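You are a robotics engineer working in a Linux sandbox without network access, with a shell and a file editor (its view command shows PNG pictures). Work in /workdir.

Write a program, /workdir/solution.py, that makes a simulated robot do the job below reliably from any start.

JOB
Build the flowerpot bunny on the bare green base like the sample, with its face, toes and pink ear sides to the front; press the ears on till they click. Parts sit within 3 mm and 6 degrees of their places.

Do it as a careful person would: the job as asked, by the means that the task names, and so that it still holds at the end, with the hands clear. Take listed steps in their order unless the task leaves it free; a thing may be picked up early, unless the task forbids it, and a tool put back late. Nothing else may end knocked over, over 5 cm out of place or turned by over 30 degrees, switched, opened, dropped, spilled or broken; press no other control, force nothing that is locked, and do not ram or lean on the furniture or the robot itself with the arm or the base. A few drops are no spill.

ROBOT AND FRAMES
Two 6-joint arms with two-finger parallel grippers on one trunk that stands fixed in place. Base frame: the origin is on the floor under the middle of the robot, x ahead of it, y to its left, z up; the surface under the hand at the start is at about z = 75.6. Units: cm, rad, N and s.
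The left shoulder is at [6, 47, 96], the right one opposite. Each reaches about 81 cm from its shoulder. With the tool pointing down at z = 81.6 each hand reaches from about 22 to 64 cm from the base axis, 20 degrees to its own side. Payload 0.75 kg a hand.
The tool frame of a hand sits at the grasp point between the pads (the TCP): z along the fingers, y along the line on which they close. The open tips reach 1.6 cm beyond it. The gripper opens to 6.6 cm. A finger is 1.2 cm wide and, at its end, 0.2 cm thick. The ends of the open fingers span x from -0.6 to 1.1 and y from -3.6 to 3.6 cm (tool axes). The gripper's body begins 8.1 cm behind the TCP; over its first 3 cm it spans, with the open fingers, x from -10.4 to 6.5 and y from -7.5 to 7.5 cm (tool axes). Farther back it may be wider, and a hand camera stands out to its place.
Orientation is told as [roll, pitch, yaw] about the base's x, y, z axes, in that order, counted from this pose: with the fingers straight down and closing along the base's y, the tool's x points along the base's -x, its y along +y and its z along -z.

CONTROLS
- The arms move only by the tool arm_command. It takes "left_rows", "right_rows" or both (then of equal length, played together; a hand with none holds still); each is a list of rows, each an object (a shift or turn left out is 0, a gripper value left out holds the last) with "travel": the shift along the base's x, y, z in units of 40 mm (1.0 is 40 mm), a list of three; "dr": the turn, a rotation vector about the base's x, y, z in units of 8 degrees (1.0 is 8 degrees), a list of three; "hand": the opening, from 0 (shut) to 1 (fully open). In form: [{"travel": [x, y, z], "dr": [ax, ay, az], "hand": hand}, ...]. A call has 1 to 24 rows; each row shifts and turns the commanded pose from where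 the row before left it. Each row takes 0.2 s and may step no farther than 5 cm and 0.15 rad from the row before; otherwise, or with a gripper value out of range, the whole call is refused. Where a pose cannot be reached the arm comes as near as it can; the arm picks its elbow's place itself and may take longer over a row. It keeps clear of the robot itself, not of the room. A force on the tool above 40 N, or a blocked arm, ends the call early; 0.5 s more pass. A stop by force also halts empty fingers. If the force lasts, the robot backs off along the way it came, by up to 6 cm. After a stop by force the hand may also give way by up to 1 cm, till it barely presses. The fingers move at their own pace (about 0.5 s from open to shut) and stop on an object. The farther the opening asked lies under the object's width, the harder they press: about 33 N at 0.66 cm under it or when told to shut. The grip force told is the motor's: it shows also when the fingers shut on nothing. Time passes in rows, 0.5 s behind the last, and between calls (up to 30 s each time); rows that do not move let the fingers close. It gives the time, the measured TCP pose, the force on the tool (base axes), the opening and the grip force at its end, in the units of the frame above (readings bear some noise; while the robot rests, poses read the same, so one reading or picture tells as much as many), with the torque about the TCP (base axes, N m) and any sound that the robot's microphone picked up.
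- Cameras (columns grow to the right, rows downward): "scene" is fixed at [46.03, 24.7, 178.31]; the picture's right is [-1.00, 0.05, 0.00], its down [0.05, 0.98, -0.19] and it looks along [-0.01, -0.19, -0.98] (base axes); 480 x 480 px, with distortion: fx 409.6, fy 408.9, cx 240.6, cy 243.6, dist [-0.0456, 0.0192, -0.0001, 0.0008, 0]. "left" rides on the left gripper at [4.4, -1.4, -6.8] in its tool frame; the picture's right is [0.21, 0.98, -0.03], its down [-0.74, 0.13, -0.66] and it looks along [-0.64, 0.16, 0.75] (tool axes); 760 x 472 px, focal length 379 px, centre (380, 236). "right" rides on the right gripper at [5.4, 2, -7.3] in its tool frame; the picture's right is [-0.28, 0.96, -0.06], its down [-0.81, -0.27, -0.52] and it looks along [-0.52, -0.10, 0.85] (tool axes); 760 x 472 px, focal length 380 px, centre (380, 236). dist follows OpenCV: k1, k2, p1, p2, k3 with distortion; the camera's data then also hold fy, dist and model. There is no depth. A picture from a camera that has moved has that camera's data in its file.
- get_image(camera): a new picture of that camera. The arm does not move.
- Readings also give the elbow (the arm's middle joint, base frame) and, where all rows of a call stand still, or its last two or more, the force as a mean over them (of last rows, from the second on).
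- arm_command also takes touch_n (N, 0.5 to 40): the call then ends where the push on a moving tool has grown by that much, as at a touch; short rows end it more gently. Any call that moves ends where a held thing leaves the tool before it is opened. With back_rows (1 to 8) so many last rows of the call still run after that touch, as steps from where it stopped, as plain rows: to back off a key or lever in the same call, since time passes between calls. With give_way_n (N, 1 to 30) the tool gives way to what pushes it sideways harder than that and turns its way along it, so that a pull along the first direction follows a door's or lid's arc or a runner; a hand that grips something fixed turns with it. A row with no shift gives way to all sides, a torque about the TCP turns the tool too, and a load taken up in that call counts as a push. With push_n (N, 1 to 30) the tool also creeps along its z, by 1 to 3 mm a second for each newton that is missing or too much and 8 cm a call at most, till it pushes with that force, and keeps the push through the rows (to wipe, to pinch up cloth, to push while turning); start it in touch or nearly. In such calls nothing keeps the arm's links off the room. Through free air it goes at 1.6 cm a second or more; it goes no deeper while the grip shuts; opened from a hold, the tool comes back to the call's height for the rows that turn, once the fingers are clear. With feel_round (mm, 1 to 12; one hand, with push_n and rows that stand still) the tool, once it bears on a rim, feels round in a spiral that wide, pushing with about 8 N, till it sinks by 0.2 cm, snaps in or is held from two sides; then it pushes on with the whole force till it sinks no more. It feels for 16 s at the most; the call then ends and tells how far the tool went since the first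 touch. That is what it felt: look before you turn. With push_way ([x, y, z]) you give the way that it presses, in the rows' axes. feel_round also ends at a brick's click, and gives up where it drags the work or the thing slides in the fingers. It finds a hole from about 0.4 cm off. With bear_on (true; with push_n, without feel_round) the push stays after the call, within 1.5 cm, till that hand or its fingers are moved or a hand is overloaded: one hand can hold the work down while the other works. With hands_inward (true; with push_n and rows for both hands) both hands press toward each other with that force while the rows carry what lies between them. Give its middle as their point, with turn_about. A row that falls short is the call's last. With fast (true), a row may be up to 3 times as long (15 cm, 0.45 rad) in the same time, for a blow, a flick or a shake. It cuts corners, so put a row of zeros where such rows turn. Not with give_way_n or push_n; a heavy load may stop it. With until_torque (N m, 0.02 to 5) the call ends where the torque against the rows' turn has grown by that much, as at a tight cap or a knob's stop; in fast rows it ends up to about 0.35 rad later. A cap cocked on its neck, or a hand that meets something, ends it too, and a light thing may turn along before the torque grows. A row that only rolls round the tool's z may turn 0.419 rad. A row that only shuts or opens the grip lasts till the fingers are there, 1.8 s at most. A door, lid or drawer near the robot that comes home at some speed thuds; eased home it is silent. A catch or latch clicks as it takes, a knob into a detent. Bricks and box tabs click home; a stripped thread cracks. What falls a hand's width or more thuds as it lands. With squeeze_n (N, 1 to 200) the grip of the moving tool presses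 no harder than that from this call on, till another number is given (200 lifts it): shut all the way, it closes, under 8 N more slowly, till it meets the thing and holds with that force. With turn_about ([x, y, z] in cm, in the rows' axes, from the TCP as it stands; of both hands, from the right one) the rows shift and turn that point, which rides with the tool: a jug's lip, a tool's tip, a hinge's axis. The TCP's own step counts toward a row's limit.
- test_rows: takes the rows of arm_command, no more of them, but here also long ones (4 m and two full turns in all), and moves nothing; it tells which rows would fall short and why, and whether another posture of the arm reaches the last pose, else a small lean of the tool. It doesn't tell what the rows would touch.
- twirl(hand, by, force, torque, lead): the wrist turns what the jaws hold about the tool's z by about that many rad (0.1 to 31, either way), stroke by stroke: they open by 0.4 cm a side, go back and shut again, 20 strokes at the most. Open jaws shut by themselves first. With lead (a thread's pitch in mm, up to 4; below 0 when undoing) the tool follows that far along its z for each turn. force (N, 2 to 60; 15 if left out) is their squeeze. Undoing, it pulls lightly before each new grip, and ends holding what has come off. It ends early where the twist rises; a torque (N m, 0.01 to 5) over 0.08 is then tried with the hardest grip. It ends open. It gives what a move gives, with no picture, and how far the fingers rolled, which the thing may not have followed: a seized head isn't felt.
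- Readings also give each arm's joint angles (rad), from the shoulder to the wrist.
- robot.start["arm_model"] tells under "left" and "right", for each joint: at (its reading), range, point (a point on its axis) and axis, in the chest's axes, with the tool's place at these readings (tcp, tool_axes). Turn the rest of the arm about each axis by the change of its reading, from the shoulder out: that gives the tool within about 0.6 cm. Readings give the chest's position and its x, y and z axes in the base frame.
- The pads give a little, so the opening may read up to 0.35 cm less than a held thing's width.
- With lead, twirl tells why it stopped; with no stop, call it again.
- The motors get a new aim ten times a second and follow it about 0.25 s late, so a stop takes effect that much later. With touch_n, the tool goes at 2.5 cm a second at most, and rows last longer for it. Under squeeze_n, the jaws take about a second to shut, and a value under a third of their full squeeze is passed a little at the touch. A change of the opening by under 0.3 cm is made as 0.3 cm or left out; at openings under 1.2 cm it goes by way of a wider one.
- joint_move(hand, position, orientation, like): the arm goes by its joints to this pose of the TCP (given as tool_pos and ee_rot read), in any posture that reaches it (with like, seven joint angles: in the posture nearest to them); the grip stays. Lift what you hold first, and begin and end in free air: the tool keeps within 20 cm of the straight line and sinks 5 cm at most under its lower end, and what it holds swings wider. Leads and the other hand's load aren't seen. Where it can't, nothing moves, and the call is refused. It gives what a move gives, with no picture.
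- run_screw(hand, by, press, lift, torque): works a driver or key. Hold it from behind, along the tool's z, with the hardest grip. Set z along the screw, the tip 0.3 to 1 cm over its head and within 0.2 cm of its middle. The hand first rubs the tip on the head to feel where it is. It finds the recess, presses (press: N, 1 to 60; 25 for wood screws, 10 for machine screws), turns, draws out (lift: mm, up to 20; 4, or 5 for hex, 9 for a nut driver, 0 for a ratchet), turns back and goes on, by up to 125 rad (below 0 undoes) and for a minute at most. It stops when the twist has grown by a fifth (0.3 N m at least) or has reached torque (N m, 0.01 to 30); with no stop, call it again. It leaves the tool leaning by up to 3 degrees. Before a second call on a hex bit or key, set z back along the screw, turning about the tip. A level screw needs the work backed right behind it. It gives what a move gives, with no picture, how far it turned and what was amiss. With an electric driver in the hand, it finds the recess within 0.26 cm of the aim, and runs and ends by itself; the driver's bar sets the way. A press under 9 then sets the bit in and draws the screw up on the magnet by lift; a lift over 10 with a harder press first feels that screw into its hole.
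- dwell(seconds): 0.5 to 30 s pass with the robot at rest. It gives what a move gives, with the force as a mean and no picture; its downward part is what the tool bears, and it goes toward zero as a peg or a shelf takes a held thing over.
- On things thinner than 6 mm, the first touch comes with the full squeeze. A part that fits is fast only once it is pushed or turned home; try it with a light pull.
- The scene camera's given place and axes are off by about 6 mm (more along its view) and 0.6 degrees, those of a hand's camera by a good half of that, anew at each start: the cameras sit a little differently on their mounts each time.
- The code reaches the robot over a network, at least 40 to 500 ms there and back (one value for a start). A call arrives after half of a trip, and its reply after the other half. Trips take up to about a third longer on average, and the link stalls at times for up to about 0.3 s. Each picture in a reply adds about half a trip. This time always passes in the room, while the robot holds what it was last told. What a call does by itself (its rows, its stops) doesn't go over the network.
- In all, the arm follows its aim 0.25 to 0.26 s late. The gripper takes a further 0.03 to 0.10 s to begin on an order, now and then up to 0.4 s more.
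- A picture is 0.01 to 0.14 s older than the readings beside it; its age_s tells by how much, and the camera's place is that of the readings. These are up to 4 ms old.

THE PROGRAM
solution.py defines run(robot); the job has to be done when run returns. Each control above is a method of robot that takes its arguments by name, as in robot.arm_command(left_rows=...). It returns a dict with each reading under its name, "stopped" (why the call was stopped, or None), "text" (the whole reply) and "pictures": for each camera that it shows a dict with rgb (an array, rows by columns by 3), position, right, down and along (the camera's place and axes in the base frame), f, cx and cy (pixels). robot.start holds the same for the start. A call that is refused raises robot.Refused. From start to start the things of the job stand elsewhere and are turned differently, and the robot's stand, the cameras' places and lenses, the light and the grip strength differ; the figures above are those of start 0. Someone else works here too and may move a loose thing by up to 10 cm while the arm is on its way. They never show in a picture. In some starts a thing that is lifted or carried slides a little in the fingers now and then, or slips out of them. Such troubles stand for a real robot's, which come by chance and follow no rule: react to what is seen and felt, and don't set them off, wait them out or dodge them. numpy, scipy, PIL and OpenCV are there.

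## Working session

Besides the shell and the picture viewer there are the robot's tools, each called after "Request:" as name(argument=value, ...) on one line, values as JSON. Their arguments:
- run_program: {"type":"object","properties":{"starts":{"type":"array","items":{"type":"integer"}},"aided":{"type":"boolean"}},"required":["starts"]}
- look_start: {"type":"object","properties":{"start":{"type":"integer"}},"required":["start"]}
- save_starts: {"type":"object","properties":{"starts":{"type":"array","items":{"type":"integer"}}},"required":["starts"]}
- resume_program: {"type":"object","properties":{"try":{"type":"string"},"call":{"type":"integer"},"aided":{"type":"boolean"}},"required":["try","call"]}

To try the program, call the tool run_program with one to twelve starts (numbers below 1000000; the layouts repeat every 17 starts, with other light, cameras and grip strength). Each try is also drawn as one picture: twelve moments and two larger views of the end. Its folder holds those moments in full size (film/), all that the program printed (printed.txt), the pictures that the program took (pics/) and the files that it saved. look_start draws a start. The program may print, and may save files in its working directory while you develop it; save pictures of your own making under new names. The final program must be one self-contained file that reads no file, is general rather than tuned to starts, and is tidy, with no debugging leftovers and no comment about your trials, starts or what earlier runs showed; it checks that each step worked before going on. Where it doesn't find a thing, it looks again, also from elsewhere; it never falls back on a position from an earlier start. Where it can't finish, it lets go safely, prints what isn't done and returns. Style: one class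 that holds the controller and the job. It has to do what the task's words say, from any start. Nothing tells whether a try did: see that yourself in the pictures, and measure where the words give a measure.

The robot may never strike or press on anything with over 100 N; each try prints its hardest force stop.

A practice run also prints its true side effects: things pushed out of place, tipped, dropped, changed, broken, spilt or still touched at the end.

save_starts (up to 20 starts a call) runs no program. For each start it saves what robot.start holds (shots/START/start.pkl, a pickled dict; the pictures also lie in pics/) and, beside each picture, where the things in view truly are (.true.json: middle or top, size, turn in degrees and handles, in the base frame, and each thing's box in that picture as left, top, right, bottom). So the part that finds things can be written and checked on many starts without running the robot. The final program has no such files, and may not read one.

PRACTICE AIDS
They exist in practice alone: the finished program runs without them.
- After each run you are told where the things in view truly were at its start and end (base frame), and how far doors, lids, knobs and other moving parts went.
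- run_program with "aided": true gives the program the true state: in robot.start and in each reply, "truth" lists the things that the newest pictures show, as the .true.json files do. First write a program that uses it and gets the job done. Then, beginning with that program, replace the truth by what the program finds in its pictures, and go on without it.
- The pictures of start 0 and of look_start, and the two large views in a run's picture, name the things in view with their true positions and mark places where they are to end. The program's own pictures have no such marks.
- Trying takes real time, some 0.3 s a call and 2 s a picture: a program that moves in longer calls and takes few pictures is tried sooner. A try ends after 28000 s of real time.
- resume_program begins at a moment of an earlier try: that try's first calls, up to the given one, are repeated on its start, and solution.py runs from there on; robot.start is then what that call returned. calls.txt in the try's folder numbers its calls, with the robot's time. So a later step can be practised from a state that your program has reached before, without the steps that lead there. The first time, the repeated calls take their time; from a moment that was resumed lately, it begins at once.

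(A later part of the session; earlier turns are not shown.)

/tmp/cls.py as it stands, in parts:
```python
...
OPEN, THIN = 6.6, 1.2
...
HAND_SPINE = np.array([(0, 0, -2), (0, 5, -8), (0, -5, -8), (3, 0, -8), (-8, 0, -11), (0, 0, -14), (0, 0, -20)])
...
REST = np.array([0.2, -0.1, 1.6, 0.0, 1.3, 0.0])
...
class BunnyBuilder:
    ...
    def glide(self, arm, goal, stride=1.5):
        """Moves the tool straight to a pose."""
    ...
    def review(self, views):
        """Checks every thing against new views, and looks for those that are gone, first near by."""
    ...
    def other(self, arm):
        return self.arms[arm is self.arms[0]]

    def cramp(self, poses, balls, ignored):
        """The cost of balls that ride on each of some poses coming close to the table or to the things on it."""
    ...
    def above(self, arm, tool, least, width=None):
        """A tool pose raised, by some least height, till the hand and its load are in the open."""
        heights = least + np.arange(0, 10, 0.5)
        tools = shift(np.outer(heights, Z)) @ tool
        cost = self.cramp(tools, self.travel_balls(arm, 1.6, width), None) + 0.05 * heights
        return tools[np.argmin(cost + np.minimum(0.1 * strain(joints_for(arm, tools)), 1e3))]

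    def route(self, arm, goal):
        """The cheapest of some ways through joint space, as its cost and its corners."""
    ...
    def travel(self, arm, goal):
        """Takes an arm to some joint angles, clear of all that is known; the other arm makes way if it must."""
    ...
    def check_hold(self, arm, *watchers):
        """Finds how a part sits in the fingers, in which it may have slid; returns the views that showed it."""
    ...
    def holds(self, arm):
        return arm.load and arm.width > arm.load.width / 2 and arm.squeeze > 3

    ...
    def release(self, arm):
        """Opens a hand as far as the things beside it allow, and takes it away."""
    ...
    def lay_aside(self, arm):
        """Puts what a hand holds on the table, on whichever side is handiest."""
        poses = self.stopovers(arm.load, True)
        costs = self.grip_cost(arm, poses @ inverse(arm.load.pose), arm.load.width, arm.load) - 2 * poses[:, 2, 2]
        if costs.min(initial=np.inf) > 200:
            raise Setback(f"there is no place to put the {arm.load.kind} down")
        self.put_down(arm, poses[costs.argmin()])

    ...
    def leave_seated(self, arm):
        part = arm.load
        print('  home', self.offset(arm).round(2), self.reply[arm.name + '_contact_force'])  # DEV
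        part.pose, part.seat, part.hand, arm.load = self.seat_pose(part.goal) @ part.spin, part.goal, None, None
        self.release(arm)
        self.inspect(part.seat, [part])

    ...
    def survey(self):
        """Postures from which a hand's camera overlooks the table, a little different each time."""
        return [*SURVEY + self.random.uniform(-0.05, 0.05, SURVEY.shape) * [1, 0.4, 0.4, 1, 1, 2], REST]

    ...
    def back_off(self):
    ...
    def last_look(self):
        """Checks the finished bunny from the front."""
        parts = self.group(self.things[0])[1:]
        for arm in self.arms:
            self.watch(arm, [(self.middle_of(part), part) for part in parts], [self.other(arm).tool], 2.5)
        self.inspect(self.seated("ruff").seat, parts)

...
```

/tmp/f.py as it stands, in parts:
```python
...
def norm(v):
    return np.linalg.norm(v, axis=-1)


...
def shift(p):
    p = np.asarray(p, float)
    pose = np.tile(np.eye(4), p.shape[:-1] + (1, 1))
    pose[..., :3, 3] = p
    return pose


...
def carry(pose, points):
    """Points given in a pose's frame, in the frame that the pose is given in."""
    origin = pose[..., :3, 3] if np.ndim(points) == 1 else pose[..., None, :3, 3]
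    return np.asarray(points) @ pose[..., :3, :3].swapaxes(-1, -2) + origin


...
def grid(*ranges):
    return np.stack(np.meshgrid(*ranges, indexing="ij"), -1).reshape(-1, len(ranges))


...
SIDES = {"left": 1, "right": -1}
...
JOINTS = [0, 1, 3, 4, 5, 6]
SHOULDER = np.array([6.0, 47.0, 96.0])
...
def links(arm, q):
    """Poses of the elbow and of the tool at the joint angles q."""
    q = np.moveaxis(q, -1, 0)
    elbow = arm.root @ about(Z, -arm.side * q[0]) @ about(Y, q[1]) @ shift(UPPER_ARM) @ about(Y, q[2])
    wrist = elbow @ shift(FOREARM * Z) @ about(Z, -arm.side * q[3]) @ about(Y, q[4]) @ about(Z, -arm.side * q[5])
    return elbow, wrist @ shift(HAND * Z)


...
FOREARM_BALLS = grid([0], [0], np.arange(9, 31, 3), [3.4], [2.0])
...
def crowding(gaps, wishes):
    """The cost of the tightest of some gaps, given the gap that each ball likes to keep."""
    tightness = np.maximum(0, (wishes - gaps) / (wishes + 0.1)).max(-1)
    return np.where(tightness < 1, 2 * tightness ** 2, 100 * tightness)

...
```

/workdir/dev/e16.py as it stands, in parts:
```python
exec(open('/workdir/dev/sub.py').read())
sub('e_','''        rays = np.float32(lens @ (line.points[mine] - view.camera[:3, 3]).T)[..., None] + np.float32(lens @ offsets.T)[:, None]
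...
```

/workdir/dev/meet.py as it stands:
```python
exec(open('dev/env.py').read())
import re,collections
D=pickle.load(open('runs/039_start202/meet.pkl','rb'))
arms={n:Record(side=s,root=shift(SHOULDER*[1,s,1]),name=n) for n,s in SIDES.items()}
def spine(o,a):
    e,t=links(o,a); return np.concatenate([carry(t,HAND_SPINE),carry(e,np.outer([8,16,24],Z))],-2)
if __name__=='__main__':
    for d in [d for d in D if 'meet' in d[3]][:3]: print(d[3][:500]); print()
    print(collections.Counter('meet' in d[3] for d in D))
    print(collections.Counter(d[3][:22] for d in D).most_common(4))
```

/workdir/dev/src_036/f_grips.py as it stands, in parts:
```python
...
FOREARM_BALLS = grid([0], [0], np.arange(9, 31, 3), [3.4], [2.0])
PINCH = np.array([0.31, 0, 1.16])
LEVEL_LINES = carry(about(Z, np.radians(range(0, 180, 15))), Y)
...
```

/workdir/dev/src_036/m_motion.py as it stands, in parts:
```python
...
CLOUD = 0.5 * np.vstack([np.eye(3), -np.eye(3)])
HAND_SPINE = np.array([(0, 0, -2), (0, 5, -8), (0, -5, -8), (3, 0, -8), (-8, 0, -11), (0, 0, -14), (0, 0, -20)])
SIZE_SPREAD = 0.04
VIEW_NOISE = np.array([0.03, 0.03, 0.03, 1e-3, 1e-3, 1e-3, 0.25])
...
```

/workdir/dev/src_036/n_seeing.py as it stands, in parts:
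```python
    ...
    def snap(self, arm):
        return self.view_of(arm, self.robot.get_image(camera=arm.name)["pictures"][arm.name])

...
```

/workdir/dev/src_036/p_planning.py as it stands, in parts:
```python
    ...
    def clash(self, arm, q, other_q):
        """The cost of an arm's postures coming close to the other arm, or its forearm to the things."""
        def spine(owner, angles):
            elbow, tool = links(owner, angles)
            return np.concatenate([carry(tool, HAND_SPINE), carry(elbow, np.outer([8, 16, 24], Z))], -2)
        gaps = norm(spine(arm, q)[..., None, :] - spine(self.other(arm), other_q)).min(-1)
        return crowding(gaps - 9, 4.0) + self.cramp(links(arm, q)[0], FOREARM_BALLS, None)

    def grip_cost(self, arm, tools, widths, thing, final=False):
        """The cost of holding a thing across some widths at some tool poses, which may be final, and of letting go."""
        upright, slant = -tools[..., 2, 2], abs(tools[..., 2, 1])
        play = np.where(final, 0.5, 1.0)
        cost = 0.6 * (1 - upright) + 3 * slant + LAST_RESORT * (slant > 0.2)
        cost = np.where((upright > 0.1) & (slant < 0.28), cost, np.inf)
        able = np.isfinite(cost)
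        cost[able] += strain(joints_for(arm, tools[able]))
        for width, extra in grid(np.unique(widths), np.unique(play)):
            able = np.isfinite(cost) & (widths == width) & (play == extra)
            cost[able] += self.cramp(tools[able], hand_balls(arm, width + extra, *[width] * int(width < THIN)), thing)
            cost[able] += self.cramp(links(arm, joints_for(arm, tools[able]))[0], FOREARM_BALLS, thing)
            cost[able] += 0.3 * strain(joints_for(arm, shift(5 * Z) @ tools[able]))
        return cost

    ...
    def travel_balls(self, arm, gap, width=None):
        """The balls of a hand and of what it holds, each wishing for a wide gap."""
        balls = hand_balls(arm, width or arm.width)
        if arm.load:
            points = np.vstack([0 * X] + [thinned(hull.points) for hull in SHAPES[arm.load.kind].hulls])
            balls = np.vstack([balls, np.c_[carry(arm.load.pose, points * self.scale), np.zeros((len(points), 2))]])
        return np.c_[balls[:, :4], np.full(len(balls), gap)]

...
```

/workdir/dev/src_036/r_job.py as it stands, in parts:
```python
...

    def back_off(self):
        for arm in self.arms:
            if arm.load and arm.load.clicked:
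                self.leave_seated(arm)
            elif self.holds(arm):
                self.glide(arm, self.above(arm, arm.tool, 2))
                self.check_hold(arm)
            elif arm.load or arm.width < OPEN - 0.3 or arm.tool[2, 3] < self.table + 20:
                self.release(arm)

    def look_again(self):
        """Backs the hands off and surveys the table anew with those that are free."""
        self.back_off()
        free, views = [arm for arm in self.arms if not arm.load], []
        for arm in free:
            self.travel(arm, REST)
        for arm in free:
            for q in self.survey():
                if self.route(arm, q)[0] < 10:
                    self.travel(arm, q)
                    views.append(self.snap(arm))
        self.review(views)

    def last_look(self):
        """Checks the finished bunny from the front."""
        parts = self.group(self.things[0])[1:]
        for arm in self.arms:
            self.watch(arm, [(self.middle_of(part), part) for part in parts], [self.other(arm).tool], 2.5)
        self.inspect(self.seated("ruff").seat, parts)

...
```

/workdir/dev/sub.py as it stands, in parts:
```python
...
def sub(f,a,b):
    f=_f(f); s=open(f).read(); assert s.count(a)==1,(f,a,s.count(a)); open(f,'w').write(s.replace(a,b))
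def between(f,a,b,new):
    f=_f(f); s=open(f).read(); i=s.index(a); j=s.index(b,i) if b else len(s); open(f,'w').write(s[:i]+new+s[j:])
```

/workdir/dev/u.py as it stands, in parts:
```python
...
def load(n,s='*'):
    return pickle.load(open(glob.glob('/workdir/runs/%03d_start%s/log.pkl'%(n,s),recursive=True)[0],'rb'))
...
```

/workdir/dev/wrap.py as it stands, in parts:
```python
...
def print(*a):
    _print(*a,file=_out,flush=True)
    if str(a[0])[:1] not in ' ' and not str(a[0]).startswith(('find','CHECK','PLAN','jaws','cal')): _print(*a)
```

```bash
cd /workdir && cat > dev/e17.py <<'EOF'
exec(open('/workdir/dev/sub.py').read())
sub('m_','''HAND_SPINE = np.array([(0, 0, -2), (0, 5, -8), (0, -5, -8), (3, 0, -8), (-8, 0, -11), (0, 0, -14), (0, 0, -20)])
''','''HAND_SPINE = np.array([(0, 2.5, -0.5), (0, -2.5, -0.5), (0, 5, -8), (0, -5, -8), (5, 0, -8), (-8, 0, -11),
                       (0, 0, -14), (0, 0, -20)])
''')
sub('p_','crowding(gaps - 9, 4.0)','crowding(gaps - 9.5, 3.5)')
between('r_','    def back_off(self):','    def last_look(self):','''    def back_off(self):
        """Takes the hands away from the work, mostly the upper one first; but either may bar the other's way."""
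        for arm in sorted(self.arms, key=lambda arm: self.random.normal(-arm.tool[2, 3], 10)):
            if arm.load and arm.load.clicked:
                self.leave_seated(arm)
            elif self.holds(arm):
                self.glide(arm, self.above(arm, arm.tool, 2))
                self.check_hold(arm)
            elif arm.load or arm.width < OPEN - 0.3 or arm.tool[2, 3] < self.table + 20:
                self.release(arm)
            if not arm.load:
                self.travel(arm, REST)

    def look_again(self):
        """Backs the hands off and surveys the table anew with those that are free."""
        self.back_off()
        views = []
        for arm in self.arms:
            for q in self.survey():
                if not arm.load and self.route(arm, q)[0] < 10:
                    self.travel(arm, q)
                    views.append(self.snap(arm))
        self.review(views)

''')
sub('r_','''                    if arm.load:
                        self.lay_aside(arm)
                    self.travel(arm, REST)
''','''                    if arm.load:
                        self.lay_aside(arm)
                        self.travel(arm, REST)
''')
EOF
python3 dev/e17.py; cat > dev/gaps.py <<'EOF'
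exec(open('dev/env.py').read())
arms={n:Record(side=s,root=shift(SHOULDER*[1,s,1]),name=n) for n,s in SIDES.items()}
def spine(o,a):
    e,t=links(o,a); return np.concatenate([carry(t,HAND_SPINE),carry(e,np.outer([8,16,24],Z))],-2)
for d in sorted(glob.glob('runs/%03d_start*'%int(sys.argv[1]))):
    L=pickle.load(open(d+'/log.pkl','rb')); g=[]
    for n,k,r in L:
        if 'left_joint angles' in r:
            ql,qr=[np.array(r[n+'_joint angles'])[JOINTS] for n in SIDES]; g.append(norm(spine(arms['left'],ql)[:,None]-spine(arms['right'],qr)).min())
    print(d[-3:],np.percentile(g,[0,2,10]).round(1),end=' ')
EOF
python3 dev/gaps.py 35; echo; cat src/n_seeing.py; grep -n "^MARKS" -A6 src/*.py; grep -n "def paint_shown" -A22 src/*.py | cut -d- -f3- | head -5;  grep -n "def evidence" -A22 src/e_vision.py
```

```text
166 [ 6.2  6.7 10. ] 171 [ 9.   9.4 10.5] 178 [ 7.   8.4 10.1] 179 [ 6.5 10.2 11.1] 180 [ 9.1  9.5 10. ] 181 [6.5 7.2 9.6] 182 [10.1 10.9 11.5] 183 [ 7.   8.3 11.6] 184 [5.6 6.6 9.1] 185 [5.9 7.4 9.5] 188 [ 7.5  9.1 10.3] 191 [ 8.3 10.6 11.2] 
    # ------------------------------------------------------------ seeing

    def view_of(self, arm, picture):
        reading = joints_for(arm.plain, camera_pose(picture) @ inverse(arm.bracket))
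        view = Record(arm=arm, rgb=np.ascontiguousarray(picture["rgb"], np.uint8), focal=picture["f"],
                      centre=np.array([picture["cx"], picture["cy"]]) - 0.5, reading=reading, rims={},
                      stances=[(a, reading if a is arm else a.q - a.error[:6], a.width) for a in self.arms])
        return self.register(view)

    def register(self, view):
        """Works out from the calibration where the camera and the hands stood for a view."""
        view.camera = camera_at(view.arm, view.reading, view.arm.error)
        view.tools = {a.name: tool_at(a, q + a.error[:6]) for a, q, _ in view.stances}
        view.blockers = [b for a, q, width in view.stances for b in arm_blockers(a, q + a.error[:6], width)]
        view.free = free_pixels(view)
        return view

    def snap(self, arm):
        return self.view_of(arm, self.robot.get_image(camera=arm.name)["pictures"][arm.name])

    def place_of(self, thing, view=None):
        """A thing's pose in the room; that of a held thing is kept relative to the tool."""
        if thing.hand is None:
            return thing.pose
        return (view.tools[thing.hand.name] if view else thing.hand.tool) @ thing.pose

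    def solid(self, thing, view=None):
        return SHAPES[thing.kind], self.place_of(thing, view) @ np.diag([self.scale] * 3 + [1])

    def trace(self, view, thing, reach):
        """A thing's outline in a view with the edges found near it, or None where it is out of sight."""
        shape, pose = self.solid(thing, view)
        if (abs(project(view, pose[:3, 3]) - view.centre) > view.centre + 500).any():
            return None
        others = [(*self.solid(other, view), 0.0) for other in self.things if other is not thing]
        line = outline(view, shape, pose, view.blockers + others)
        if len(line.points) < 6:
            return None
        line.offsets, line.worth, line.polarity = edges_near(view, line, reach)
        firm = shape.firm[line.piece, None]
        line.offsets, line.slope, line.polarity = firm * line.offsets, firm * line.slope, firm * line.polarity
        slope, local = line.slope @ pose[:3, :3] / self.scale, (line.points - pose[:3, 3]) @ pose[:3, :3] / self.scale
        line.by_pose, line.by_scale = np.c_[slope, np.cross(local, slope)], (local * slope).sum(1)
        line.by_camera = -np.c_[line.slope, np.cross(line.points - view.camera[:3, 3], line.slope)]
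        line.thing = thing
        return line

    def fit(self, views, moves, reaches=(8, 3), calibration=None, slack=0.0):
        """Fits things to views. Each move (things, pivot, spreads) lets some things move together.

        With calibration, a square root of the covariance of the arms' errors, these and the
        things' common scale are fitted too. The slack is how far the last view's camera may stand
        from its reading. Returns the outlines with how well each point is met.
        """
        things = list({id(thing): thing for group, _, _ in moves for thing in group}.values())
        ways = [np.hstack([leeway(self.place_of(thing), pivot, spreads) * any(t is thing for t in group)
                           for group, pivot, spreads in moves]) for thing in things]
        own = 6 * len(moves) + 3
        shared = own + (0 if calibration is None else 1 + 2 * ERRORS)
        total = np.zeros(shared + 7 * len(views))
        views = [Record(**vars(view)) for view in views]
        lines = []
        for reach in reaches:
            lines, design = [], []
            for index, view in enumerate(views):
                mine = slice(shared + 7 * index, shared + 7 * index + 7)
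                steady = camera_at(view.arm, view.reading, view.arm.error + 1e-5 * np.eye(ERRORS + 1, ERRORS))
                give = slack * (view is views[-1])
                view.camera = shift(give * total[own - 3:own]) @ nudge(steady[-1], total[mine][:6] * VIEW_NOISE[:6])
                for thing, way in zip(things, ways):
                    line = self.trace(view, thing, reach)
                    if line:
                        block = np.zeros((len(line.points), len(total)))
                        block[:, :own] = np.c_[line.by_pose @ way, give * line.by_camera[:, :3]]
                        block[:, mine] = np.c_[line.by_camera, line.polarity[:, 0]] * VIEW_NOISE
                        if calibration is not None:
                            block[:, own] = SIZE_SPREAD * line.by_scale
                            block[:, own + 1:shared] = (line.by_camera @ step_between(steady[-1], steady[:-1]).T / 1e-5
                                                        @ np.split(calibration, 2)[int(view.arm.side < 0)])
                        line.offsets -= block[:, mine][:, 6:] * total[mine][6]
                        line.view = index  # DEV
                        lines.append(line)
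                        design.append(block)
            if not lines:
                break
            design = np.vstack(design)
            offsets, worth = np.vstack([a.offsets for a in lines]), np.vstack([a.worth for a in lines])
            step = np.zeros(len(total))
            if reach > 4:
                some = slice(None, None, 1 + len(design) // 900)
                trials = self.random.normal(size=(40, own)) * np.linspace(0, 1.2, 40)[:, None]
                widths = np.geomspace(np.tile([reach / 2, reach / 4], 20), 0.8, 10)
                step[:own] = settle(design[some, :own], offsets[some], worth[some], total[:own], trials, widths)[0]
            widths = np.geomspace(min(reach / 2, 1.5), 0.7, 5)
            step, match = settle(design, offsets, worth, total, step[None], widths)
            for line, met in zip(lines, np.split(match.max(1), np.cumsum([len(a.points) for a in lines]))):
                line.met = met
            total += step
            for thing, way in zip(things, ways):
                thing.pose = thing.pose @ nudge(np.eye(4), way @ step[:own - 3])
            if calibration is not None:
                self.scale *= 1 + SIZE_SPREAD * step[own]
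                amend(self.arms, calibration @ step[own + 1:shared])
        self.total = total  # DEV
        return lines

src/d_models.py:88:MARKS = {"head": (DARK, -Y, on_face([0.38, -0.38], 0.245)[:, :3, 3], on_face([0.1, -0.1], 0.3)[:, :3, 3]),
src/d_models.py-89-         "ear": (PINK, -Y, grid([0], [-0.48], [1.6, 4.2]), grid([0], [-0.48], [0.5, 5.15])),
src/d_models.py-90-         "paw": (PINK, Z, grid([0.479, -0.479], [-0.611], [1.42]), grid([0.45, -0.45], [0.95], [1.42]))}
src/d_models.py-91-
src/d_models.py-92-# The ways in which a thing can lie, as turns from upright: the usual way, two that suit a bare table, and others.
src/d_models.py-93-RESTS = {"base": [0 * X], "sample": [0 * X], "holder": [0 * X], "ruff": [0 * X], "carrot": [1.48 * X],
src/d_models.py-94-         "paw": [0 * X, np.pi / 2 * Y, np.pi * Y], "pot": [0 * X, 1.79 * X, np.pi * X],
src/o_survey.py:13:    def paint_shown(self, thing, views):
        """The evidence in some views of a thing's front paint where its pose puts it; below 0 where it is missing."""
        if thing.kind not in MARKS:
            return 0
        colour, facing, painted, plain = MARKS[thing.kind]
174:def evidence(lines):
175-    """How many points of some outlines the pictures bear out beyond what chance gives."""
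176-    return sum((line.met[line.rim] - 0.15).sum() for line in lines)
177-
178-
179-# ---------------------------------------------------------------- finding things
180-
181-TILE = 10.0
182-PALETTE = looks_of([WHITE, GREEN, BLUE, ORANGE, PINE])
183-COMPASS = circle(12)
184-
185-
186-def rim_map(view, paint):
187-    """For each outward direction, how well each pixel of the halved picture passes for the rim of a paint."""
188-    if paint not in view.rims:
189-        colours = cv2.pyrDown(view.rgb) * view.arm.balance
190-        unlike = unlikeness(tint(colours), PALETTE[paint])
191-        down, right = np.gradient(colours, axis=(0, 1))
192-        xx, xy, yy = [np.einsum("ijk,ijk->ij", a, b) for a, b in ((right, right), (right, down), (down, down))]
193-        faint = (3 + 0.05 * colours.max(2)) ** 2
194-        layers = []
195-        for x, y in COMPASS.tolist():
196-            jump = x * x * xx + 2 * x * y * xy + y * y * yy
```

View /workdir/runs/036_start200/film.png

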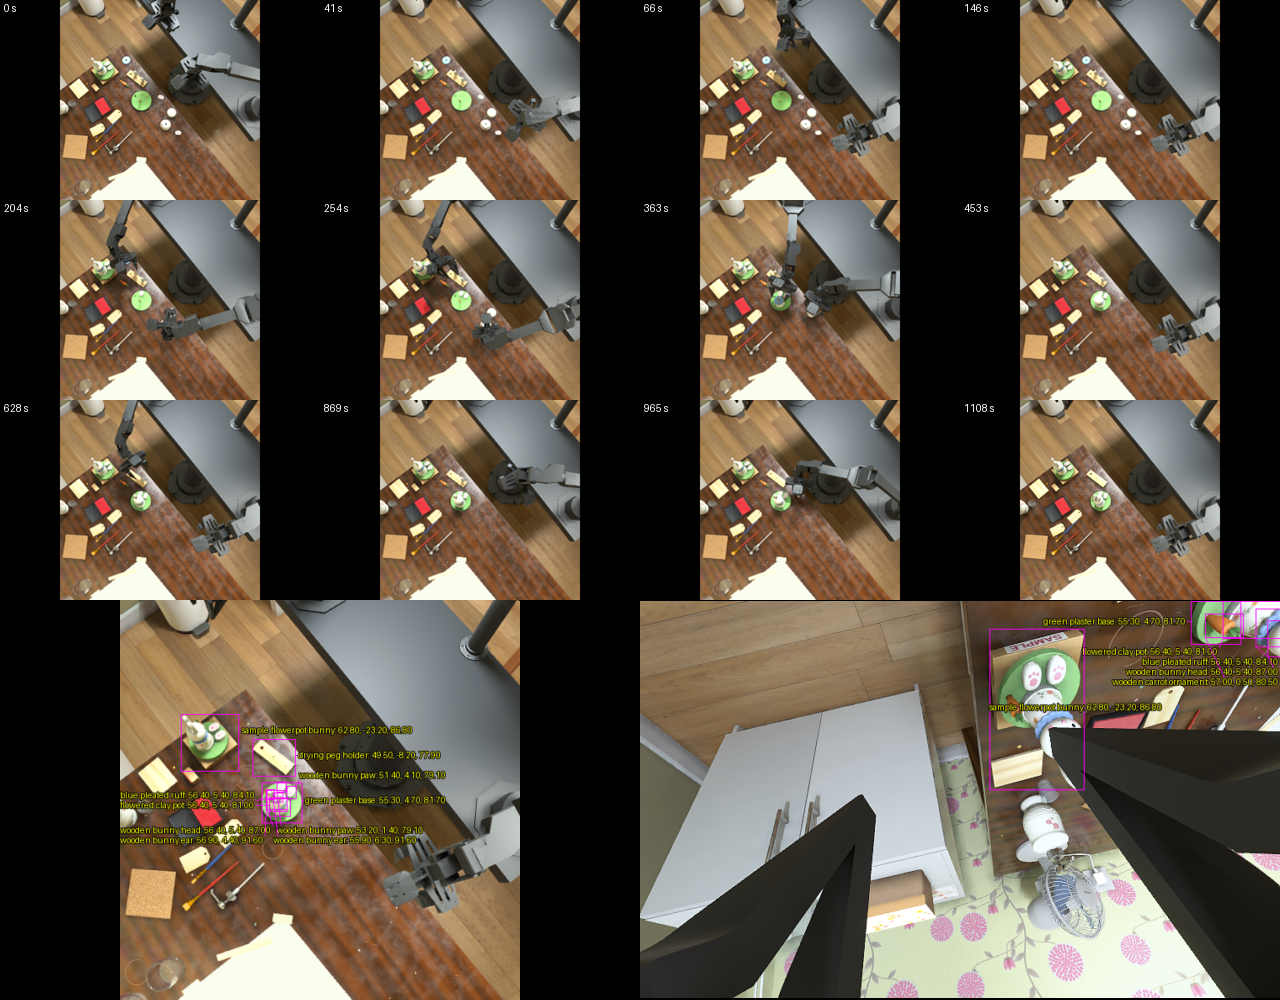

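```bash
cd /workdir && cat > dev/meet3.py <<'EOF'
__name__='x'
exec(open('dev/meet.py').read())
s=pickle.load(open('runs/037_start202/s.pkl','rb'))
ql,qr=[np.array(s[n+'_joint angles'])[JOINTS] for n in SIDES]
cases=[(arms['left'],ql,arms['right'],qr)]
for n,qa,pb,t in D:
    m=re.search(r'\(row (\d+): the arm would meet the other arm; short by ([\d.]+)',t)
    if m: cases.append((arms[n],qa,arms['right' if n=='left' else 'left'],pb[max(int(m[1])-3,0)]))
used=[]
for d in sorted(glob.glob('runs/03[45]_start*')):
    L=pickle.load(open(d+'/log.pkl','rb'))
    used.append(np.array([[np.array(r[n+'_joint angles'])[JOINTS] for n in SIDES] for _,k,r in L if 'left_joint angles' in r]))
def gap(H,F,A,qa,B,qb):
    def sp(o,a):
        e,t=links(o,a); return np.concatenate([carry(t,H[:,:3]),carry(e,F[:,:3])],-2)
    r=np.r_[H[:,3],F[:,3]]
    return norm(sp(A,qa)[...,None,:]-sp(B,qb)[...,None,:,:])-r-r[:,None]
old=np.array([(0,0,-2,4.5),(0,5,-8,4.5),(0,-5,-8,4.5),(3,0,-8,4.5),(-8,0,-11,4.5),(0,0,-14,4.5),(0,0,-20,4.5)])
new=np.array([(0,3.3,0,3),(0,-3.3,0,3),(0,5,-8,4.5),(0,-5,-8,4.5),(4,0,-8,4.5),(-8,0,-11,4.5),(0,0,-14,5),(0,0,-20,5)])
for H,F in((old,grid([0],[0],[8,16,24],[4.5])),(new,grid([0],[0],[8,16,24],[5]))):
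    g=[gap(H,F,*c).min() for c in cases]; print(round(g[0],1),np.sort(g)[::-1][:12].round(1))
    u=[gap(H,F,arms['left'],q[:,0],arms['right'],q[:,1]).min((1,2)) for q in used]
    print(np.sort([a.min() for a in u]).round(1),np.percentile(np.hstack(u),[1,5,10,25]).round(1))
EOF
python3 dev/meet3.py; sed -n 13,34p src/o_survey.py; sed -n 196,256p src/o_survey.py
```

```text
1.3 [ 1.3 -0.1 -0.1 -0.2 -0.2 -0.3 -0.4 -0.4 -0.5 -0.5 -0.8 -0.9]
[-1.2 -0.8 -0.7  0.2  0.2  0.7  0.9  1.1  1.1  1.3  1.4  1.5  1.5  1.5  1.8  1.8  1.9  2.1  2.2  2.6  2.9  2.9  3.5  4.2] [1.2 2.8 3.7 5.4]
-0.7 [-0.5 -0.6 -0.7 -0.7 -0.9 -1.  -1.  -1.3 -1.4 -1.4 -1.5 -1.5]
[-2.6 -2.4 -2.  -1.5 -1.5 -1.4 -1.4 -1.3 -1.2 -1.  -0.9 -0.8 -0.7 -0.5 -0.5 -0.1  0.6  0.7  0.7  0.8  1.2  1.4  1.8  3.3] [-0.5  1.3  2.3  4.2]
    def paint_shown(self, thing, views):
        """The evidence in some views of a thing's front paint where its pose puts it; below 0 where it is missing."""
        if thing.kind not in MARKS:
            return 0
        colour, facing, painted, plain = MARKS[thing.kind]
        contrast, shares = tint(colour) - tint(WHITE), []
        for view, pair in itertools.product(views, zip(painted, plain)):
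            pose, eye = self.solid(thing, view)[1], view.camera[:3, 3]
            points = carry(pose, pair)
            pixels = project(view, points)
            others = [(*self.solid(other, view), 0.1) for other in self.things if other is not thing]
            if (unit(eye - points[0]) @ pose[:3, :3] @ facing > 0.25 and (abs(pixels - view.centre) < view.centre).all()
                    and not hidden(eye, points, view.blockers + others).any()):
                tints = [tint(cv2.getRectSubPix(view.rgb, (1, 1), tuple(at))[0, 0] * view.arm.balance) for at in pixels]
                shares.append((tints[0] - tints[1]) @ contrast / (contrast @ contrast))
        self.total = shares  # DEV
        return 4 * np.clip(np.divide(shares, 0.2) - 1, -1, 1).sum()

    def best_views(self, views, point, count):
        """The views that show a point from nearest."""
        def shows(view):
            column, row = project(view, point).astype(int)

    def complete(self, views):
        """Looks for the parts that are not accounted for: on the ears' holder, on the table and on the base."""
        for holder in [t for t in self.things if t.kind == "holder" and self.missing("ear")]:
            corners = carry(self.solid(holder)[1], SHAPES["holder"].points)
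            zone, ways = (corners.min(0)[:2] - 0.5, corners.max(0)[:2] + 0.5), self.lying("ear", corners[:, 2].max())
            close = self.close_views(self.middle_of(holder) + 3 * Z) + views
            self.find("ear", close, ways[0], zone, self.missing("ear"))
            if self.missing("ear"):
                self.things += [ear for ear in self.guesses("ear", close, ways, zone)[:1] if ear.merit > SURE + 0.05]
        for seat in self.empty_seats():
            kind = SEATS[seat][0]
            if self.missing(kind):
                self.things += filter(None, [self.seek(kind, views, AREA)])
            if self.missing(kind) and seat == self.empty_seats()[0]:
                self.seek_on_base(seat, views)

    def review(self, views):
        """Checks every thing against new views, and looks for those that are gone, first near by."""
        lost = []
        for thing in self.things:
            near = self.best_views(views, self.middle_of(thing), 6)
            if thing.hand is None and thing.seat is None and len(near) >= 2:
                before = thing.pose
                lines = self.fit(near, [self.sliding(thing, 0.3, 0.1, 0.1, 0.01)], (8, 4, 3))
                print('  review', thing.kind, '%.2f/%.2f' % (support(lines, thing), thing.merit), step_between(before, thing.pose).round(2))  # DEV
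                if refuted(lines, self.group(thing), 0.6 * thing.merit):
                    self.put(thing, before)
                    lost.append(thing)
                    if thing.kind == "base":
                        self.recover_place(lost.pop(), views)
                elif thing.kind in MARKS:
                    self.face(thing, views)
        for part in self.group(self.things[0])[:0:-1]:
            near = self.best_views(views, self.middle_of(part), 6)
            if len(near) >= 2 and self.is_free(part) and not self.sits_well(part, near):
                part.seat = None
                if refuted(self.fit(near, [self.sliding(part, 0.1, 0.1)], (3,)), [part], 0.5 * part.merit):
                    lost.append(part)
        self.things = [t for t in self.things if all(t is not thing for thing in lost)]
        for thing in lost:
            if thing.kind != "ear":
                self.recover_place(thing, views)
        self.complete(views)

    def recover_place(self, thing, views):
        """Finds a thing again near the place that it has left; unless it is the base, it is forgotten if that fails."""
        group, area = self.group(thing), AREA if thing.kind == "base" else around(self.middle_of(thing), 14)
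        self.things = [t for t in self.things if all(t is not member for member in group)]
        if thing.kind in PINCHES:
            found = self.seek(thing.kind, views, area)
        else:
            found = next(iter(self.guesses(thing.kind, views, self.lying(thing.kind, self.table), area)), None)
        if found or thing.kind == "base":
            self.things = sorted(self.things + group, key=lambda t: t.kind != "base")
        if found:
            self.put(thing, found.pose)
            thing.merit = support(self.face(thing, views)) if len(group) > 1 else found.merit
            print('FOUND', thing.kind, thing.merit.round(2), self.middle_of(thing).round(1), thing.pose[:3, 2].round(2))  # DEV

    def seat_camera(self, arm, views):
```

```bash
cd /workdir && cat > dev/e18.py <<'EOF'
exec(open('/workdir/dev/sub.py').read())
between('m_','HAND_SPINE = ','SIZE_SPREAD','')
sub('f_','''PINCH = np.array([0.31''','''# Fewer and larger balls, which keep the two arms apart.
HAND_GUARD = np.array([(0, 3.3, 0, 3), (0, -3.3, 0, 3), (0, 5, -8, 4.5), (0, -5, -8, 4.5), (4, 0, -8, 4.5),
                       (-8, 0, -11, 4.5), (0, 0, -14, 5), (0, 0, -20, 5)])
FOREARM_GUARD = grid([0], [0], [8, 16, 24], [5])
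PINCH = np.array([0.31''')
between('p_','        def spine(owner','    def grip_cost','''        def guards(owner, angles):
            elbow, tool = links(owner, angles)
            return np.concatenate([carry(tool, HAND_GUARD[:, :3]), carry(elbow, FOREARM_GUARD[:, :3])], -2)
        radii = np.r_[HAND_GUARD[:, 3], FOREARM_GUARD[:, 3]]
        gaps = (norm(guards(arm, q)[..., None, :] - guards(self.other(arm), other_q)) - radii).min(-1) - radii
        return crowding(gaps, 3.0) + self.cramp(links(arm, q)[0], FOREARM_BALLS, None)

''')
EOF
python3 dev/e18.py; grep -h -B1 -A1 "travel.*\[ 0.2 -0.1  1.6" runs/03[45]_start*/out.txt | grep -A2 "confirm base" | grep -c "0.2 -0.1  1.6"; grep -h "viewpoint" runs/03[45]_start*/out.txt | awk '{print $2}' | sort -n | awk '{a[NR]=$1} END{print NR, a[int(NR*.5)],a[int(NR*.9)],a[int(NR*.97)],a[int(NR*.99)],a[NR]}'; grep -n "def face" -A16 src/o_survey.py; python3 dev/mk.py
```

```text
0
447 1.99 3.05 3.57 4.12 5.28
57:    def face(self, thing, views, *give):
58-        """Tries the turns that leave a thing's outline alike, and keeps the best."""
59-        poses, trials = thing.pose @ about(Z, np.linspace(0, 2 * np.pi, LOOKALIKES[thing.kind], endpoint=False)), []
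60-        if thing.kind == "ear" and thing.pose[2, 2] < 0.7:
61-            poses = np.vstack([poses, poses @ shift(SHAPES["ear"].points.max() * self.scale * Z) @ about(X, np.pi)])
62-        views = self.best_views(views, self.middle_of(thing), len(views))
63-        for pose in poses:
64-            self.put(thing, pose)
65-            lines = self.fit(views[:8], [self.sliding(thing, 0.1, 0.15, *give)], (4, 3))
66-            trials.append((evidence(lines) + self.paint_shown(thing, views), thing.pose, lines))
67-        _, pose, lines = max(trials, key=lambda trial: trial[0])
68-        self.put(thing, pose)
69-        return lines
70-
71-    def room_at(self, points, ignored=None):
72-        """How far points lie outside the known things."""
73-        depths = [depth_outside(SHAPES[t.kind], carry(np.linalg.inv(self.solid(t)[1]), points))
```

Request:
run_program(starts=[200,202,203,217], aided=true)

```text
start 200: the program ran to its end; ended at 854 s after 550 calls; force stops 0; side effects: none; picture: runs/040_start200/film.png
truly, at the start (base frame, cm): green plaster base middle [54.8, 4.8, 81.7], turned -62.0 degrees; wooden bunny paw middle [44.3, 9.6, 77.5], turned 38.0 degrees; wooden bunny paw middle [48.4, 32.3, 77.5], turned -126.0 degrees; flowered clay pot middle [51.5, 24.4, 79.4], turned -104.0 degrees; blue pleated ruff middle [48.1, -22.3, 77.2], turned -47.0 degrees; wooden bunny head middle [44.8, 20.9, 79.2], turned -10.0 degrees; wooden carrot ornament middle [57.3, -10.2, 77.5], turned -163.0 degrees; wooden bunny ear middle [47.4, -4.6, 81.4], turned 93.0 degrees; wooden bunny ear middle [48.7, -10.3, 81.4], turned 6.0 degrees; drying peg holder middle [49.5, -8.2, 77.9], turned -74.0 degrees
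truly, at the end (base frame, cm): green plaster base middle [55.5, 4.7, 81.7], turned -57.0 degrees; wooden bunny paw middle [53.3, 1.4, 79.1], turned -57.0 degrees; wooden bunny paw middle [51.6, 4.1, 79.1], turned -57.0 degrees; flowered clay pot middle [56.6, 5.3, 81.0], turned 18.0 degrees; blue pleated ruff middle [56.6, 5.4, 84.1], turned -106.0 degrees; wooden bunny head middle [56.6, 5.3, 87.0], turned -60.0 degrees; wooden carrot ornament middle [57.2, 0.6, 80.5], turned 137.0 degrees; wooden bunny ear middle [56.0, 6.3, 91.6], turned -59.0 degrees; wooden bunny ear middle [57.1, 4.4, 91.6], turned -59.0 degrees; sample flowerpot bunny middle [62.8, -23.2, 86.8], turned -85.0 degrees; drying peg holder middle [49.5, -8.2, 77.9], turned -74.0 degrees
truly, parts that move: soap pump plunger slides from 0 (shut) to 12 (open) mm: -0 at the start, -0 to -0 on the way, -0 at the end; ink pad lid turns from 0 (shut) to 180 (open) degrees: 180 at the start, 180 to 180 on the way, 180 at the end
Setback: the ear faces the other way
The bunny is built.
wall 902 cpu 127

start 202: the program ran to its end; ended at 950 s after 517 calls; force stops 0; side effects: none; picture: runs/040_start202/film.png
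truly, at the start (base frame, cm): green plaster base middle [46.4, 3.4, 81.6], turned -72.0 degrees; wooden bunny paw middle [40.4, 37.7, 77.6], turned 29.0 degrees; wooden bunny paw middle [56.1, -1.5, 77.6], turned 156.0 degrees; flowered clay pot middle [53.3, 23.7, 79.4], turned 58.0 degrees; blue pleated ruff middle [47.6, 16.4, 77.3], turned 36.0 degrees; wooden bunny head middle [39.7, 24.5, 79.2], turned -164.0 degrees; wooden carrot ornament middle [56.5, -13.6, 77.5], turned 61.0 degrees; wooden bunny ear middle [43.2, -9.9, 81.3], turned 22.0 degrees; wooden bunny ear middle [42.4, -12.5, 81.3], turned -175.0 degrees; drying peg holder middle [42.4, -12.5, 78.0], turned -110.0 degrees; sample flowerpot bunny middle [55.1, -24.5, 86.6], turned -82.0 degrees; rubber stamp middle [64.9, -17.9, 78.2], turned -79.0 degrees; wooden gift tag middle [63.3, 3.0, 77.0], turned 12.0 degrees; ink pad middle [67.6, -7.2, 77.6], turned -109.0 degrees; soap pump middle [65.8, 17.9, 78.3], turned 99.0 degrees
truly, at the end (base frame, cm): green plaster base middle [46.6, 3.4, 81.6], turned -72.0 degrees; wooden bunny paw middle [43.7, 0.8, 79.1], turned -71.0 degrees; wooden bunny paw middle [42.8, 3.8, 79.1], turned -72.0 degrees; flowered clay pot middle [47.7, 3.7, 81.0], turned -179.0 degrees; blue pleated ruff middle [47.7, 3.8, 84.0], turned 13.0 degrees; wooden bunny head middle [47.7, 3.8, 86.8], turned -73.0 degrees; wooden carrot ornament middle [47.1, -1.0, 80.5], turned -161.0 degrees; wooden bunny ear middle [47.4, 4.7, 91.2], turned -73.0 degrees; wooden bunny ear middle [48.0, 2.8, 91.2], turned -75.0 degrees; sample flowerpot bunny middle [55.1, -24.5, 86.6], turned -82.0 degrees; drying peg holder middle [42.3, -12.7, 78.0], turned -110.0 degrees; rubber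 stamp middle [64.9, -17.9, 78.2], turned -79.0 degrees
truly, parts that move: soap pump plunger slides from 0 (shut) to 12 (open) mm: -0 at the start, -0 to -0 on the way, -0 at the end; ink pad lid turns from 0 (shut) to 180 (open) degrees: 180 at the start, 180 to 180 on the way, 180 at the end; top drawer unit drawer slides from 0 (shut) to 455 (open) mm: 0 at the start, 0 to 0 on the way, 0 at the end
The bunny is built.
wall 993 cpu 141

start 203: the program ran to its end; ended at 921 s after 554 calls; force stops 0; side effects: none; picture: runs/040_start203/film.png
truly, at the start (base frame, cm): green plaster base middle [46.2, 12.0, 81.3], turned -86.0 degrees; wooden bunny paw middle [32.2, 8.9, 77.4], turned -126.0 degrees; wooden bunny paw middle [32.1, 4.2, 77.4], turned -118.0 degrees; flowered clay pot middle [36.9, 37.3, 79.2], turned -13.0 degrees; blue pleated ruff middle [44.0, -8.7, 77.1], turned 85.0 degrees; wooden bunny head middle [46.0, 24.3, 79.0], turned 180.0 degrees; wooden carrot ornament middle [46.2, 1.0, 77.4], turned 49.0 degrees; wooden bunny ear middle [35.9, -0.5, 81.0], turned -88.0 degrees; wooden bunny ear middle [35.8, -4.3, 81.0], turned 54.0 degrees; sample flowerpot bunny middle [39.7, -21.1, 86.1], turned -96.0 degrees; drying peg holder middle [34.5, -4.0, 77.8], turned -109.0 degrees; rubber stamp middle [52.0, -14.1, 79.1], turned -61.0 degrees; wooden gift tag middle [55.9, 4.2, 76.9], turned -15.0 degrees; ink pad middle [60.8, -6.7, 77.6], turned -132.0 degrees; wooden plaque middle [62.2, -23.8, 77.1], turned -112.0 degrees; soap pump middle [64.9, 16.8, 78.2], turned 86.0 degrees
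truly, at the end (base frame, cm): green plaster base middle [46.6, 12.0, 81.3], turned -88.0 degrees; wooden bunny paw middle [43.2, 10.4, 78.9], turned -88.0 degrees; wooden bunny paw middle [43.1, 13.4, 78.9], turned -88.0 degrees; flowered clay pot middle [47.8, 12.0, 80.7], turned 152.0 degrees; blue pleated ruff middle [47.7, 12.1, 83.6], turned -86.0 degrees; wooden bunny head middle [47.7, 12.1, 86.3], turned -88.0 degrees; wooden carrot ornament middle [45.9, 7.9, 80.2], turned 77.0 degrees; wooden bunny ear middle [47.8, 11.1, 90.6], turned -89.0 degrees; wooden bunny ear middle [47.7, 13.1, 90.6], turned -88.0 degrees; sample flowerpot bunny middle [39.7, -21.1, 86.1], turned -96.0 degrees; soap pump plunger middle [77.7, -21.9, 94.8], slid to -0.0 (shut 0.0, open 1.2); wooden plaque middle [62.2, -23.8, 77.1], turned -112.0 degrees; rubber stamp middle [52.0, -14.1, 79.1], turned -61.0 degrees; soap pump middle [78.5, -22.2, 85.6], turned -111.0 degrees
truly, parts that move: ink pad lid turns from 0 (shut) to 180 (open) degrees: 180 at the start, 180 to 180 on the way, 180 at the end; soap pump plunger slides from 0 (shut) to 12 (open) mm: -0 at the start, -0 to -0 on the way, -0 at the end; top drawer unit drawer slides from 0 (shut) to 455 (open) mm: 0 at the start, 0 to 0 on the way, 0 at the end
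Setback: the paw is not where it was
FOUND paw 0.59 [38.6  6.1 77.4] [-0. -0.  1.]
The bunny is built.
wall 963 cpu 158

start 217: the program ran to its end; ended at 1293 s after 719 calls; force stops 0; side effects: none; picture: runs/040_start217/film.png
truly, at the start (base frame, cm): green plaster base middle [54.8, 4.8, 81.7], turned -62.0 degrees; wooden bunny paw middle [44.3, 9.6, 77.5], turned 38.0 degrees; wooden bunny paw middle [48.4, 32.3, 77.5], turned -126.0 degrees; flowered clay pot middle [51.5, 24.4, 79.4], turned -104.0 degrees; blue pleated ruff middle [48.1, -22.3, 77.2], turned -47.0 degrees; wooden bunny head middle [44.8, 20.9, 79.2], turned -10.0 degrees; wooden carrot ornament middle [57.3, -10.2, 77.5], turned -163.0 degrees; wooden bunny ear middle [47.4, -4.6, 81.4], turned 93.0 degrees; wooden bunny ear middle [48.7, -10.3, 81.4], turned 6.0 degrees; drying peg holder middle [49.5, -8.2, 77.9], turned -74.0 degrees; sample flowerpot bunny middle [62.8, -23.2, 86.8], turned -85.0 degrees
truly, at the end (base frame, cm): green plaster base middle [55.1, 4.6, 81.7], turned -57.0 degrees; wooden bunny paw middle [52.9, 1.2, 79.1], turned -57.0 degrees; wooden bunny paw middle [51.2, 4.0, 79.1], turned -58.0 degrees; flowered clay pot middle [56.1, 5.2, 81.0], turned 17.0 degrees; blue pleated ruff middle [56.1, 5.2, 84.1], turned -105.0 degrees; wooden bunny head middle [56.2, 5.2, 87.0], turned -59.0 degrees; wooden carrot ornament middle [56.9, 0.4, 80.5], turned 109.0 degrees; wooden bunny ear middle [55.6, 6.1, 91.6], turned -58.0 degrees; wooden bunny ear middle [56.7, 4.3, 91.6], turned -58.0 degrees; sample flowerpot bunny middle [62.8, -23.2, 86.8], turned -85.0 degrees; drying peg holder middle [49.5, -8.2, 77.9], turned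 -74.0 degrees
truly, parts that move: soap pump plunger slides from 0 (shut) to 12 (open) mm: -0 at the start, -0 to -0 on the way, -0 at the end; ink pad lid turns from 0 (shut) to 180 (open) degrees: 180 at the start, 180 to 180 on the way, 180 at the end
Setback: the ear faces the other way
Setback: the ear faces the other way
Setback: the ear faces the other way
Setback: the ear faces the other way
The bunny is built.
wall 1161 cpu 131
```

```bash
cd /workdir && cp dev/solution_036.py solution.py; grep -h -B3 "faces the other" runs/040_start2*/out.txt | cut -c1-170; grep -h "front \[" runs/040_start*/out.txt | tr -d '[]' | awk '{printf "%.0f ", $2-$3}'; echo; cat dev/see.py
```

```text
  creep 1 0.12
  354 confirm ear support [0.54] all 0.54 moved [-0.01 -0.06  0.04] [ 0.6 -0.  -1.2]
  front [61.6 81.1]
Setback: the ear faces the other way
--
  creep 1 0.02
  320 confirm ear support [0.7] all 0.70 moved [-0.    0.07 -0.05] [ 0.3 -0.1  0.8]
  front [69.8 88.1]
Setback: the ear faces the other way
--
  creep 3 0.17
  386 confirm ear support [0.72] all 0.72 moved [-0.    0.06 -0.03] [ 0.3 -0.1  0.9]
  front [72.4 93.7]
Setback: the ear faces the other way
--
  creep 1 0.14
  450 confirm ear support [0.69] all 0.69 moved [-0.02  0.01  0.02] [ 0.1 -0.1  0.6]
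  front [70.3 87.2]
Setback: the ear faces the other way
--
  creep 2 0.07
  515 confirm ear support [0.7] all 0.70 moved [0.04 0.04 0.01] [ 0.3 -0.1  0.6]
  front [71.7 88.6]
Setback: the ear faces the other way
54 68 40 16 25 46 10 28 19 5 8 3 8 22 29 -14 -19 8 8 6 23 8 18 51 58 56 60 53 28 3 23 47 16 25 32 1 3 0 22 16 16 3 4 3 19 27 21 8 34 34 40 53 48 16 17 18 -1 -1 12 -8 -3 -11 -2 -3 11 53 61 59 43 35 53 2 26 31 2 -2 -8 17 26 18 0 -18 2 -21 7 -17 6 -17 2 -5 -10 18 10 12 
exec(open('/workdir/dev/env.py').read()); exec(open('/workdir/dev/replay.py').read())
```

```bash
cd /workdir && cat dev/replay.py; python3 dev/see.py "[(40,200,[354]),(40,217,[320,386])]"
```

```text
_LC={}
def fits(n,s): return pickle.load(open(glob.glob('/workdir/runs/%03d_start%d/fits.pkl'%(n,s))[0],'rb'))
def pic_of(n,s,call):
    if (n,s) not in _LC:
        d=glob.glob('/workdir/runs/%03d_start%s'%(n,s))[0]; L=load2(n,s,False)
        fs=sorted([f for f in glob.glob(d+'/pics/*.png') if not os.path.basename(f).startswith('000_')],key=lambda f:int(os.path.basename(f).split('_')[0]))
        I=[i for i,x in enumerate(L) if i and x[2]['pictures']]; _LC[n,s]=L,dict(zip(I[::-1],fs[::-1]))
    L,F=_LC[n,s]; p=dict(list(L[call][2]['pictures'].values())[0]); p['rgb']=cv2.imread(F[call])[...,::-1]; return p,L[call][2].get('truth')
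def restore(n,s,entry,before=True):
    st,thing,vs,moves,a,bef=pickle.loads(entry[2]); b=object.__new__(BunnyBuilder); vars(b).update(st); V=[]
    for w in vs:
        p,tr=pic_of(n,s,w.call); v=b.view_of(w.arm,p); v.stances=w.stances; v.truth=tr; V.append(b.register(v))
    if before:
        for t,p in bef: t.pose=p
    return b,thing,V,moves,a
def draw(b,thing,V,L,r=4.5,n=300,label='',dots=True):
    for l in L: l.good=l.met>.3
    o=[]
    for i,v in enumerate(V):
        c=b.middle_of(thing); im=overlay(v,[l for l in L if l.view==i and dots],c,r,n)
        up=np.diff(project(v,np.array([c,c+Z])),axis=0)[0]; k=int(np.round(np.arctan2(up[0],up[1])/(np.pi/2)))
        o.append(cv2.putText(np.ascontiguousarray(np.rot90(im,-k)),label+' %.2f'%support(L,thing,i),(3,13),0,.45,(255,255,0),1,cv2.LINE_AA))
    return o
if __name__=='__main__' and sys.argv[0].endswith('see.py'):
    ims=[]
    for n,s,calls in eval(sys.argv[1]):
        for e in fits(n,s):
            if e[0] in calls:
                b,t,V,moves,a=restore(n,s,e); L=b.fit(V,moves,*a,slack=.12*(len(V)==2)); ims+=draw(b,t,V,L,float(os.environ.get('R',4.5)),int(os.environ.get('N',300)),'%d:%d'%(s,e[0]),not os.environ.get('RAW'))
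    mont(ims,int(os.environ.get('C',4)))

def ck(n,s,c=None):
    d='/workdir/runs/%03d_start%d/'%(n,s); c=c if c is not None else max(int(f.split('_')[-1][:-4]) for f in glob.glob(d+'ck_*'))
    b=object.__new__(BunnyBuilder); vars(b).update(pickle.load(open(d+'ck_%d.pkl'%c,'rb')))
    M={2:7,3:2,4:3,5:4,6:5,7:6}
    for t in b.things*(n<=34): t.seat=M.get(t.seat,t.seat); t.goal=M.get(getattr(t,'goal',None),getattr(t,'goal',None))
    return b
def survey_of(n,s,a=0,z=None,c=None):
    L=load2(n,s,False); C=sorted(int(f.split('_')[-1][:-4]) for f in glob.glob('/workdir/runs/%03d_start%d/ck_*'%(n,s))); z=z or C[1]
    b=ck(n,s,z if c is None else c); V=[]; b.take_in(L[0][2])
    for i in range(1,z+1-C[0]):
        if L[i][0]!='get_image': b.take_in(L[i][2])
        elif i>a-C[0]:
            p,tr=pic_of(n,s,i); v=b.view_of(b.arms[L[i][1]['camera']=='right'],p); v.truth=tr; V.append(v)
    return b,V
def looks(b,V,p,L=(),r=5,n=250,k=6):
    return [overlay(v,[l for l in L if l.view==i],p,r,n) for i,v in enumerate(b.best_views(V,np.array(p),k))]
```

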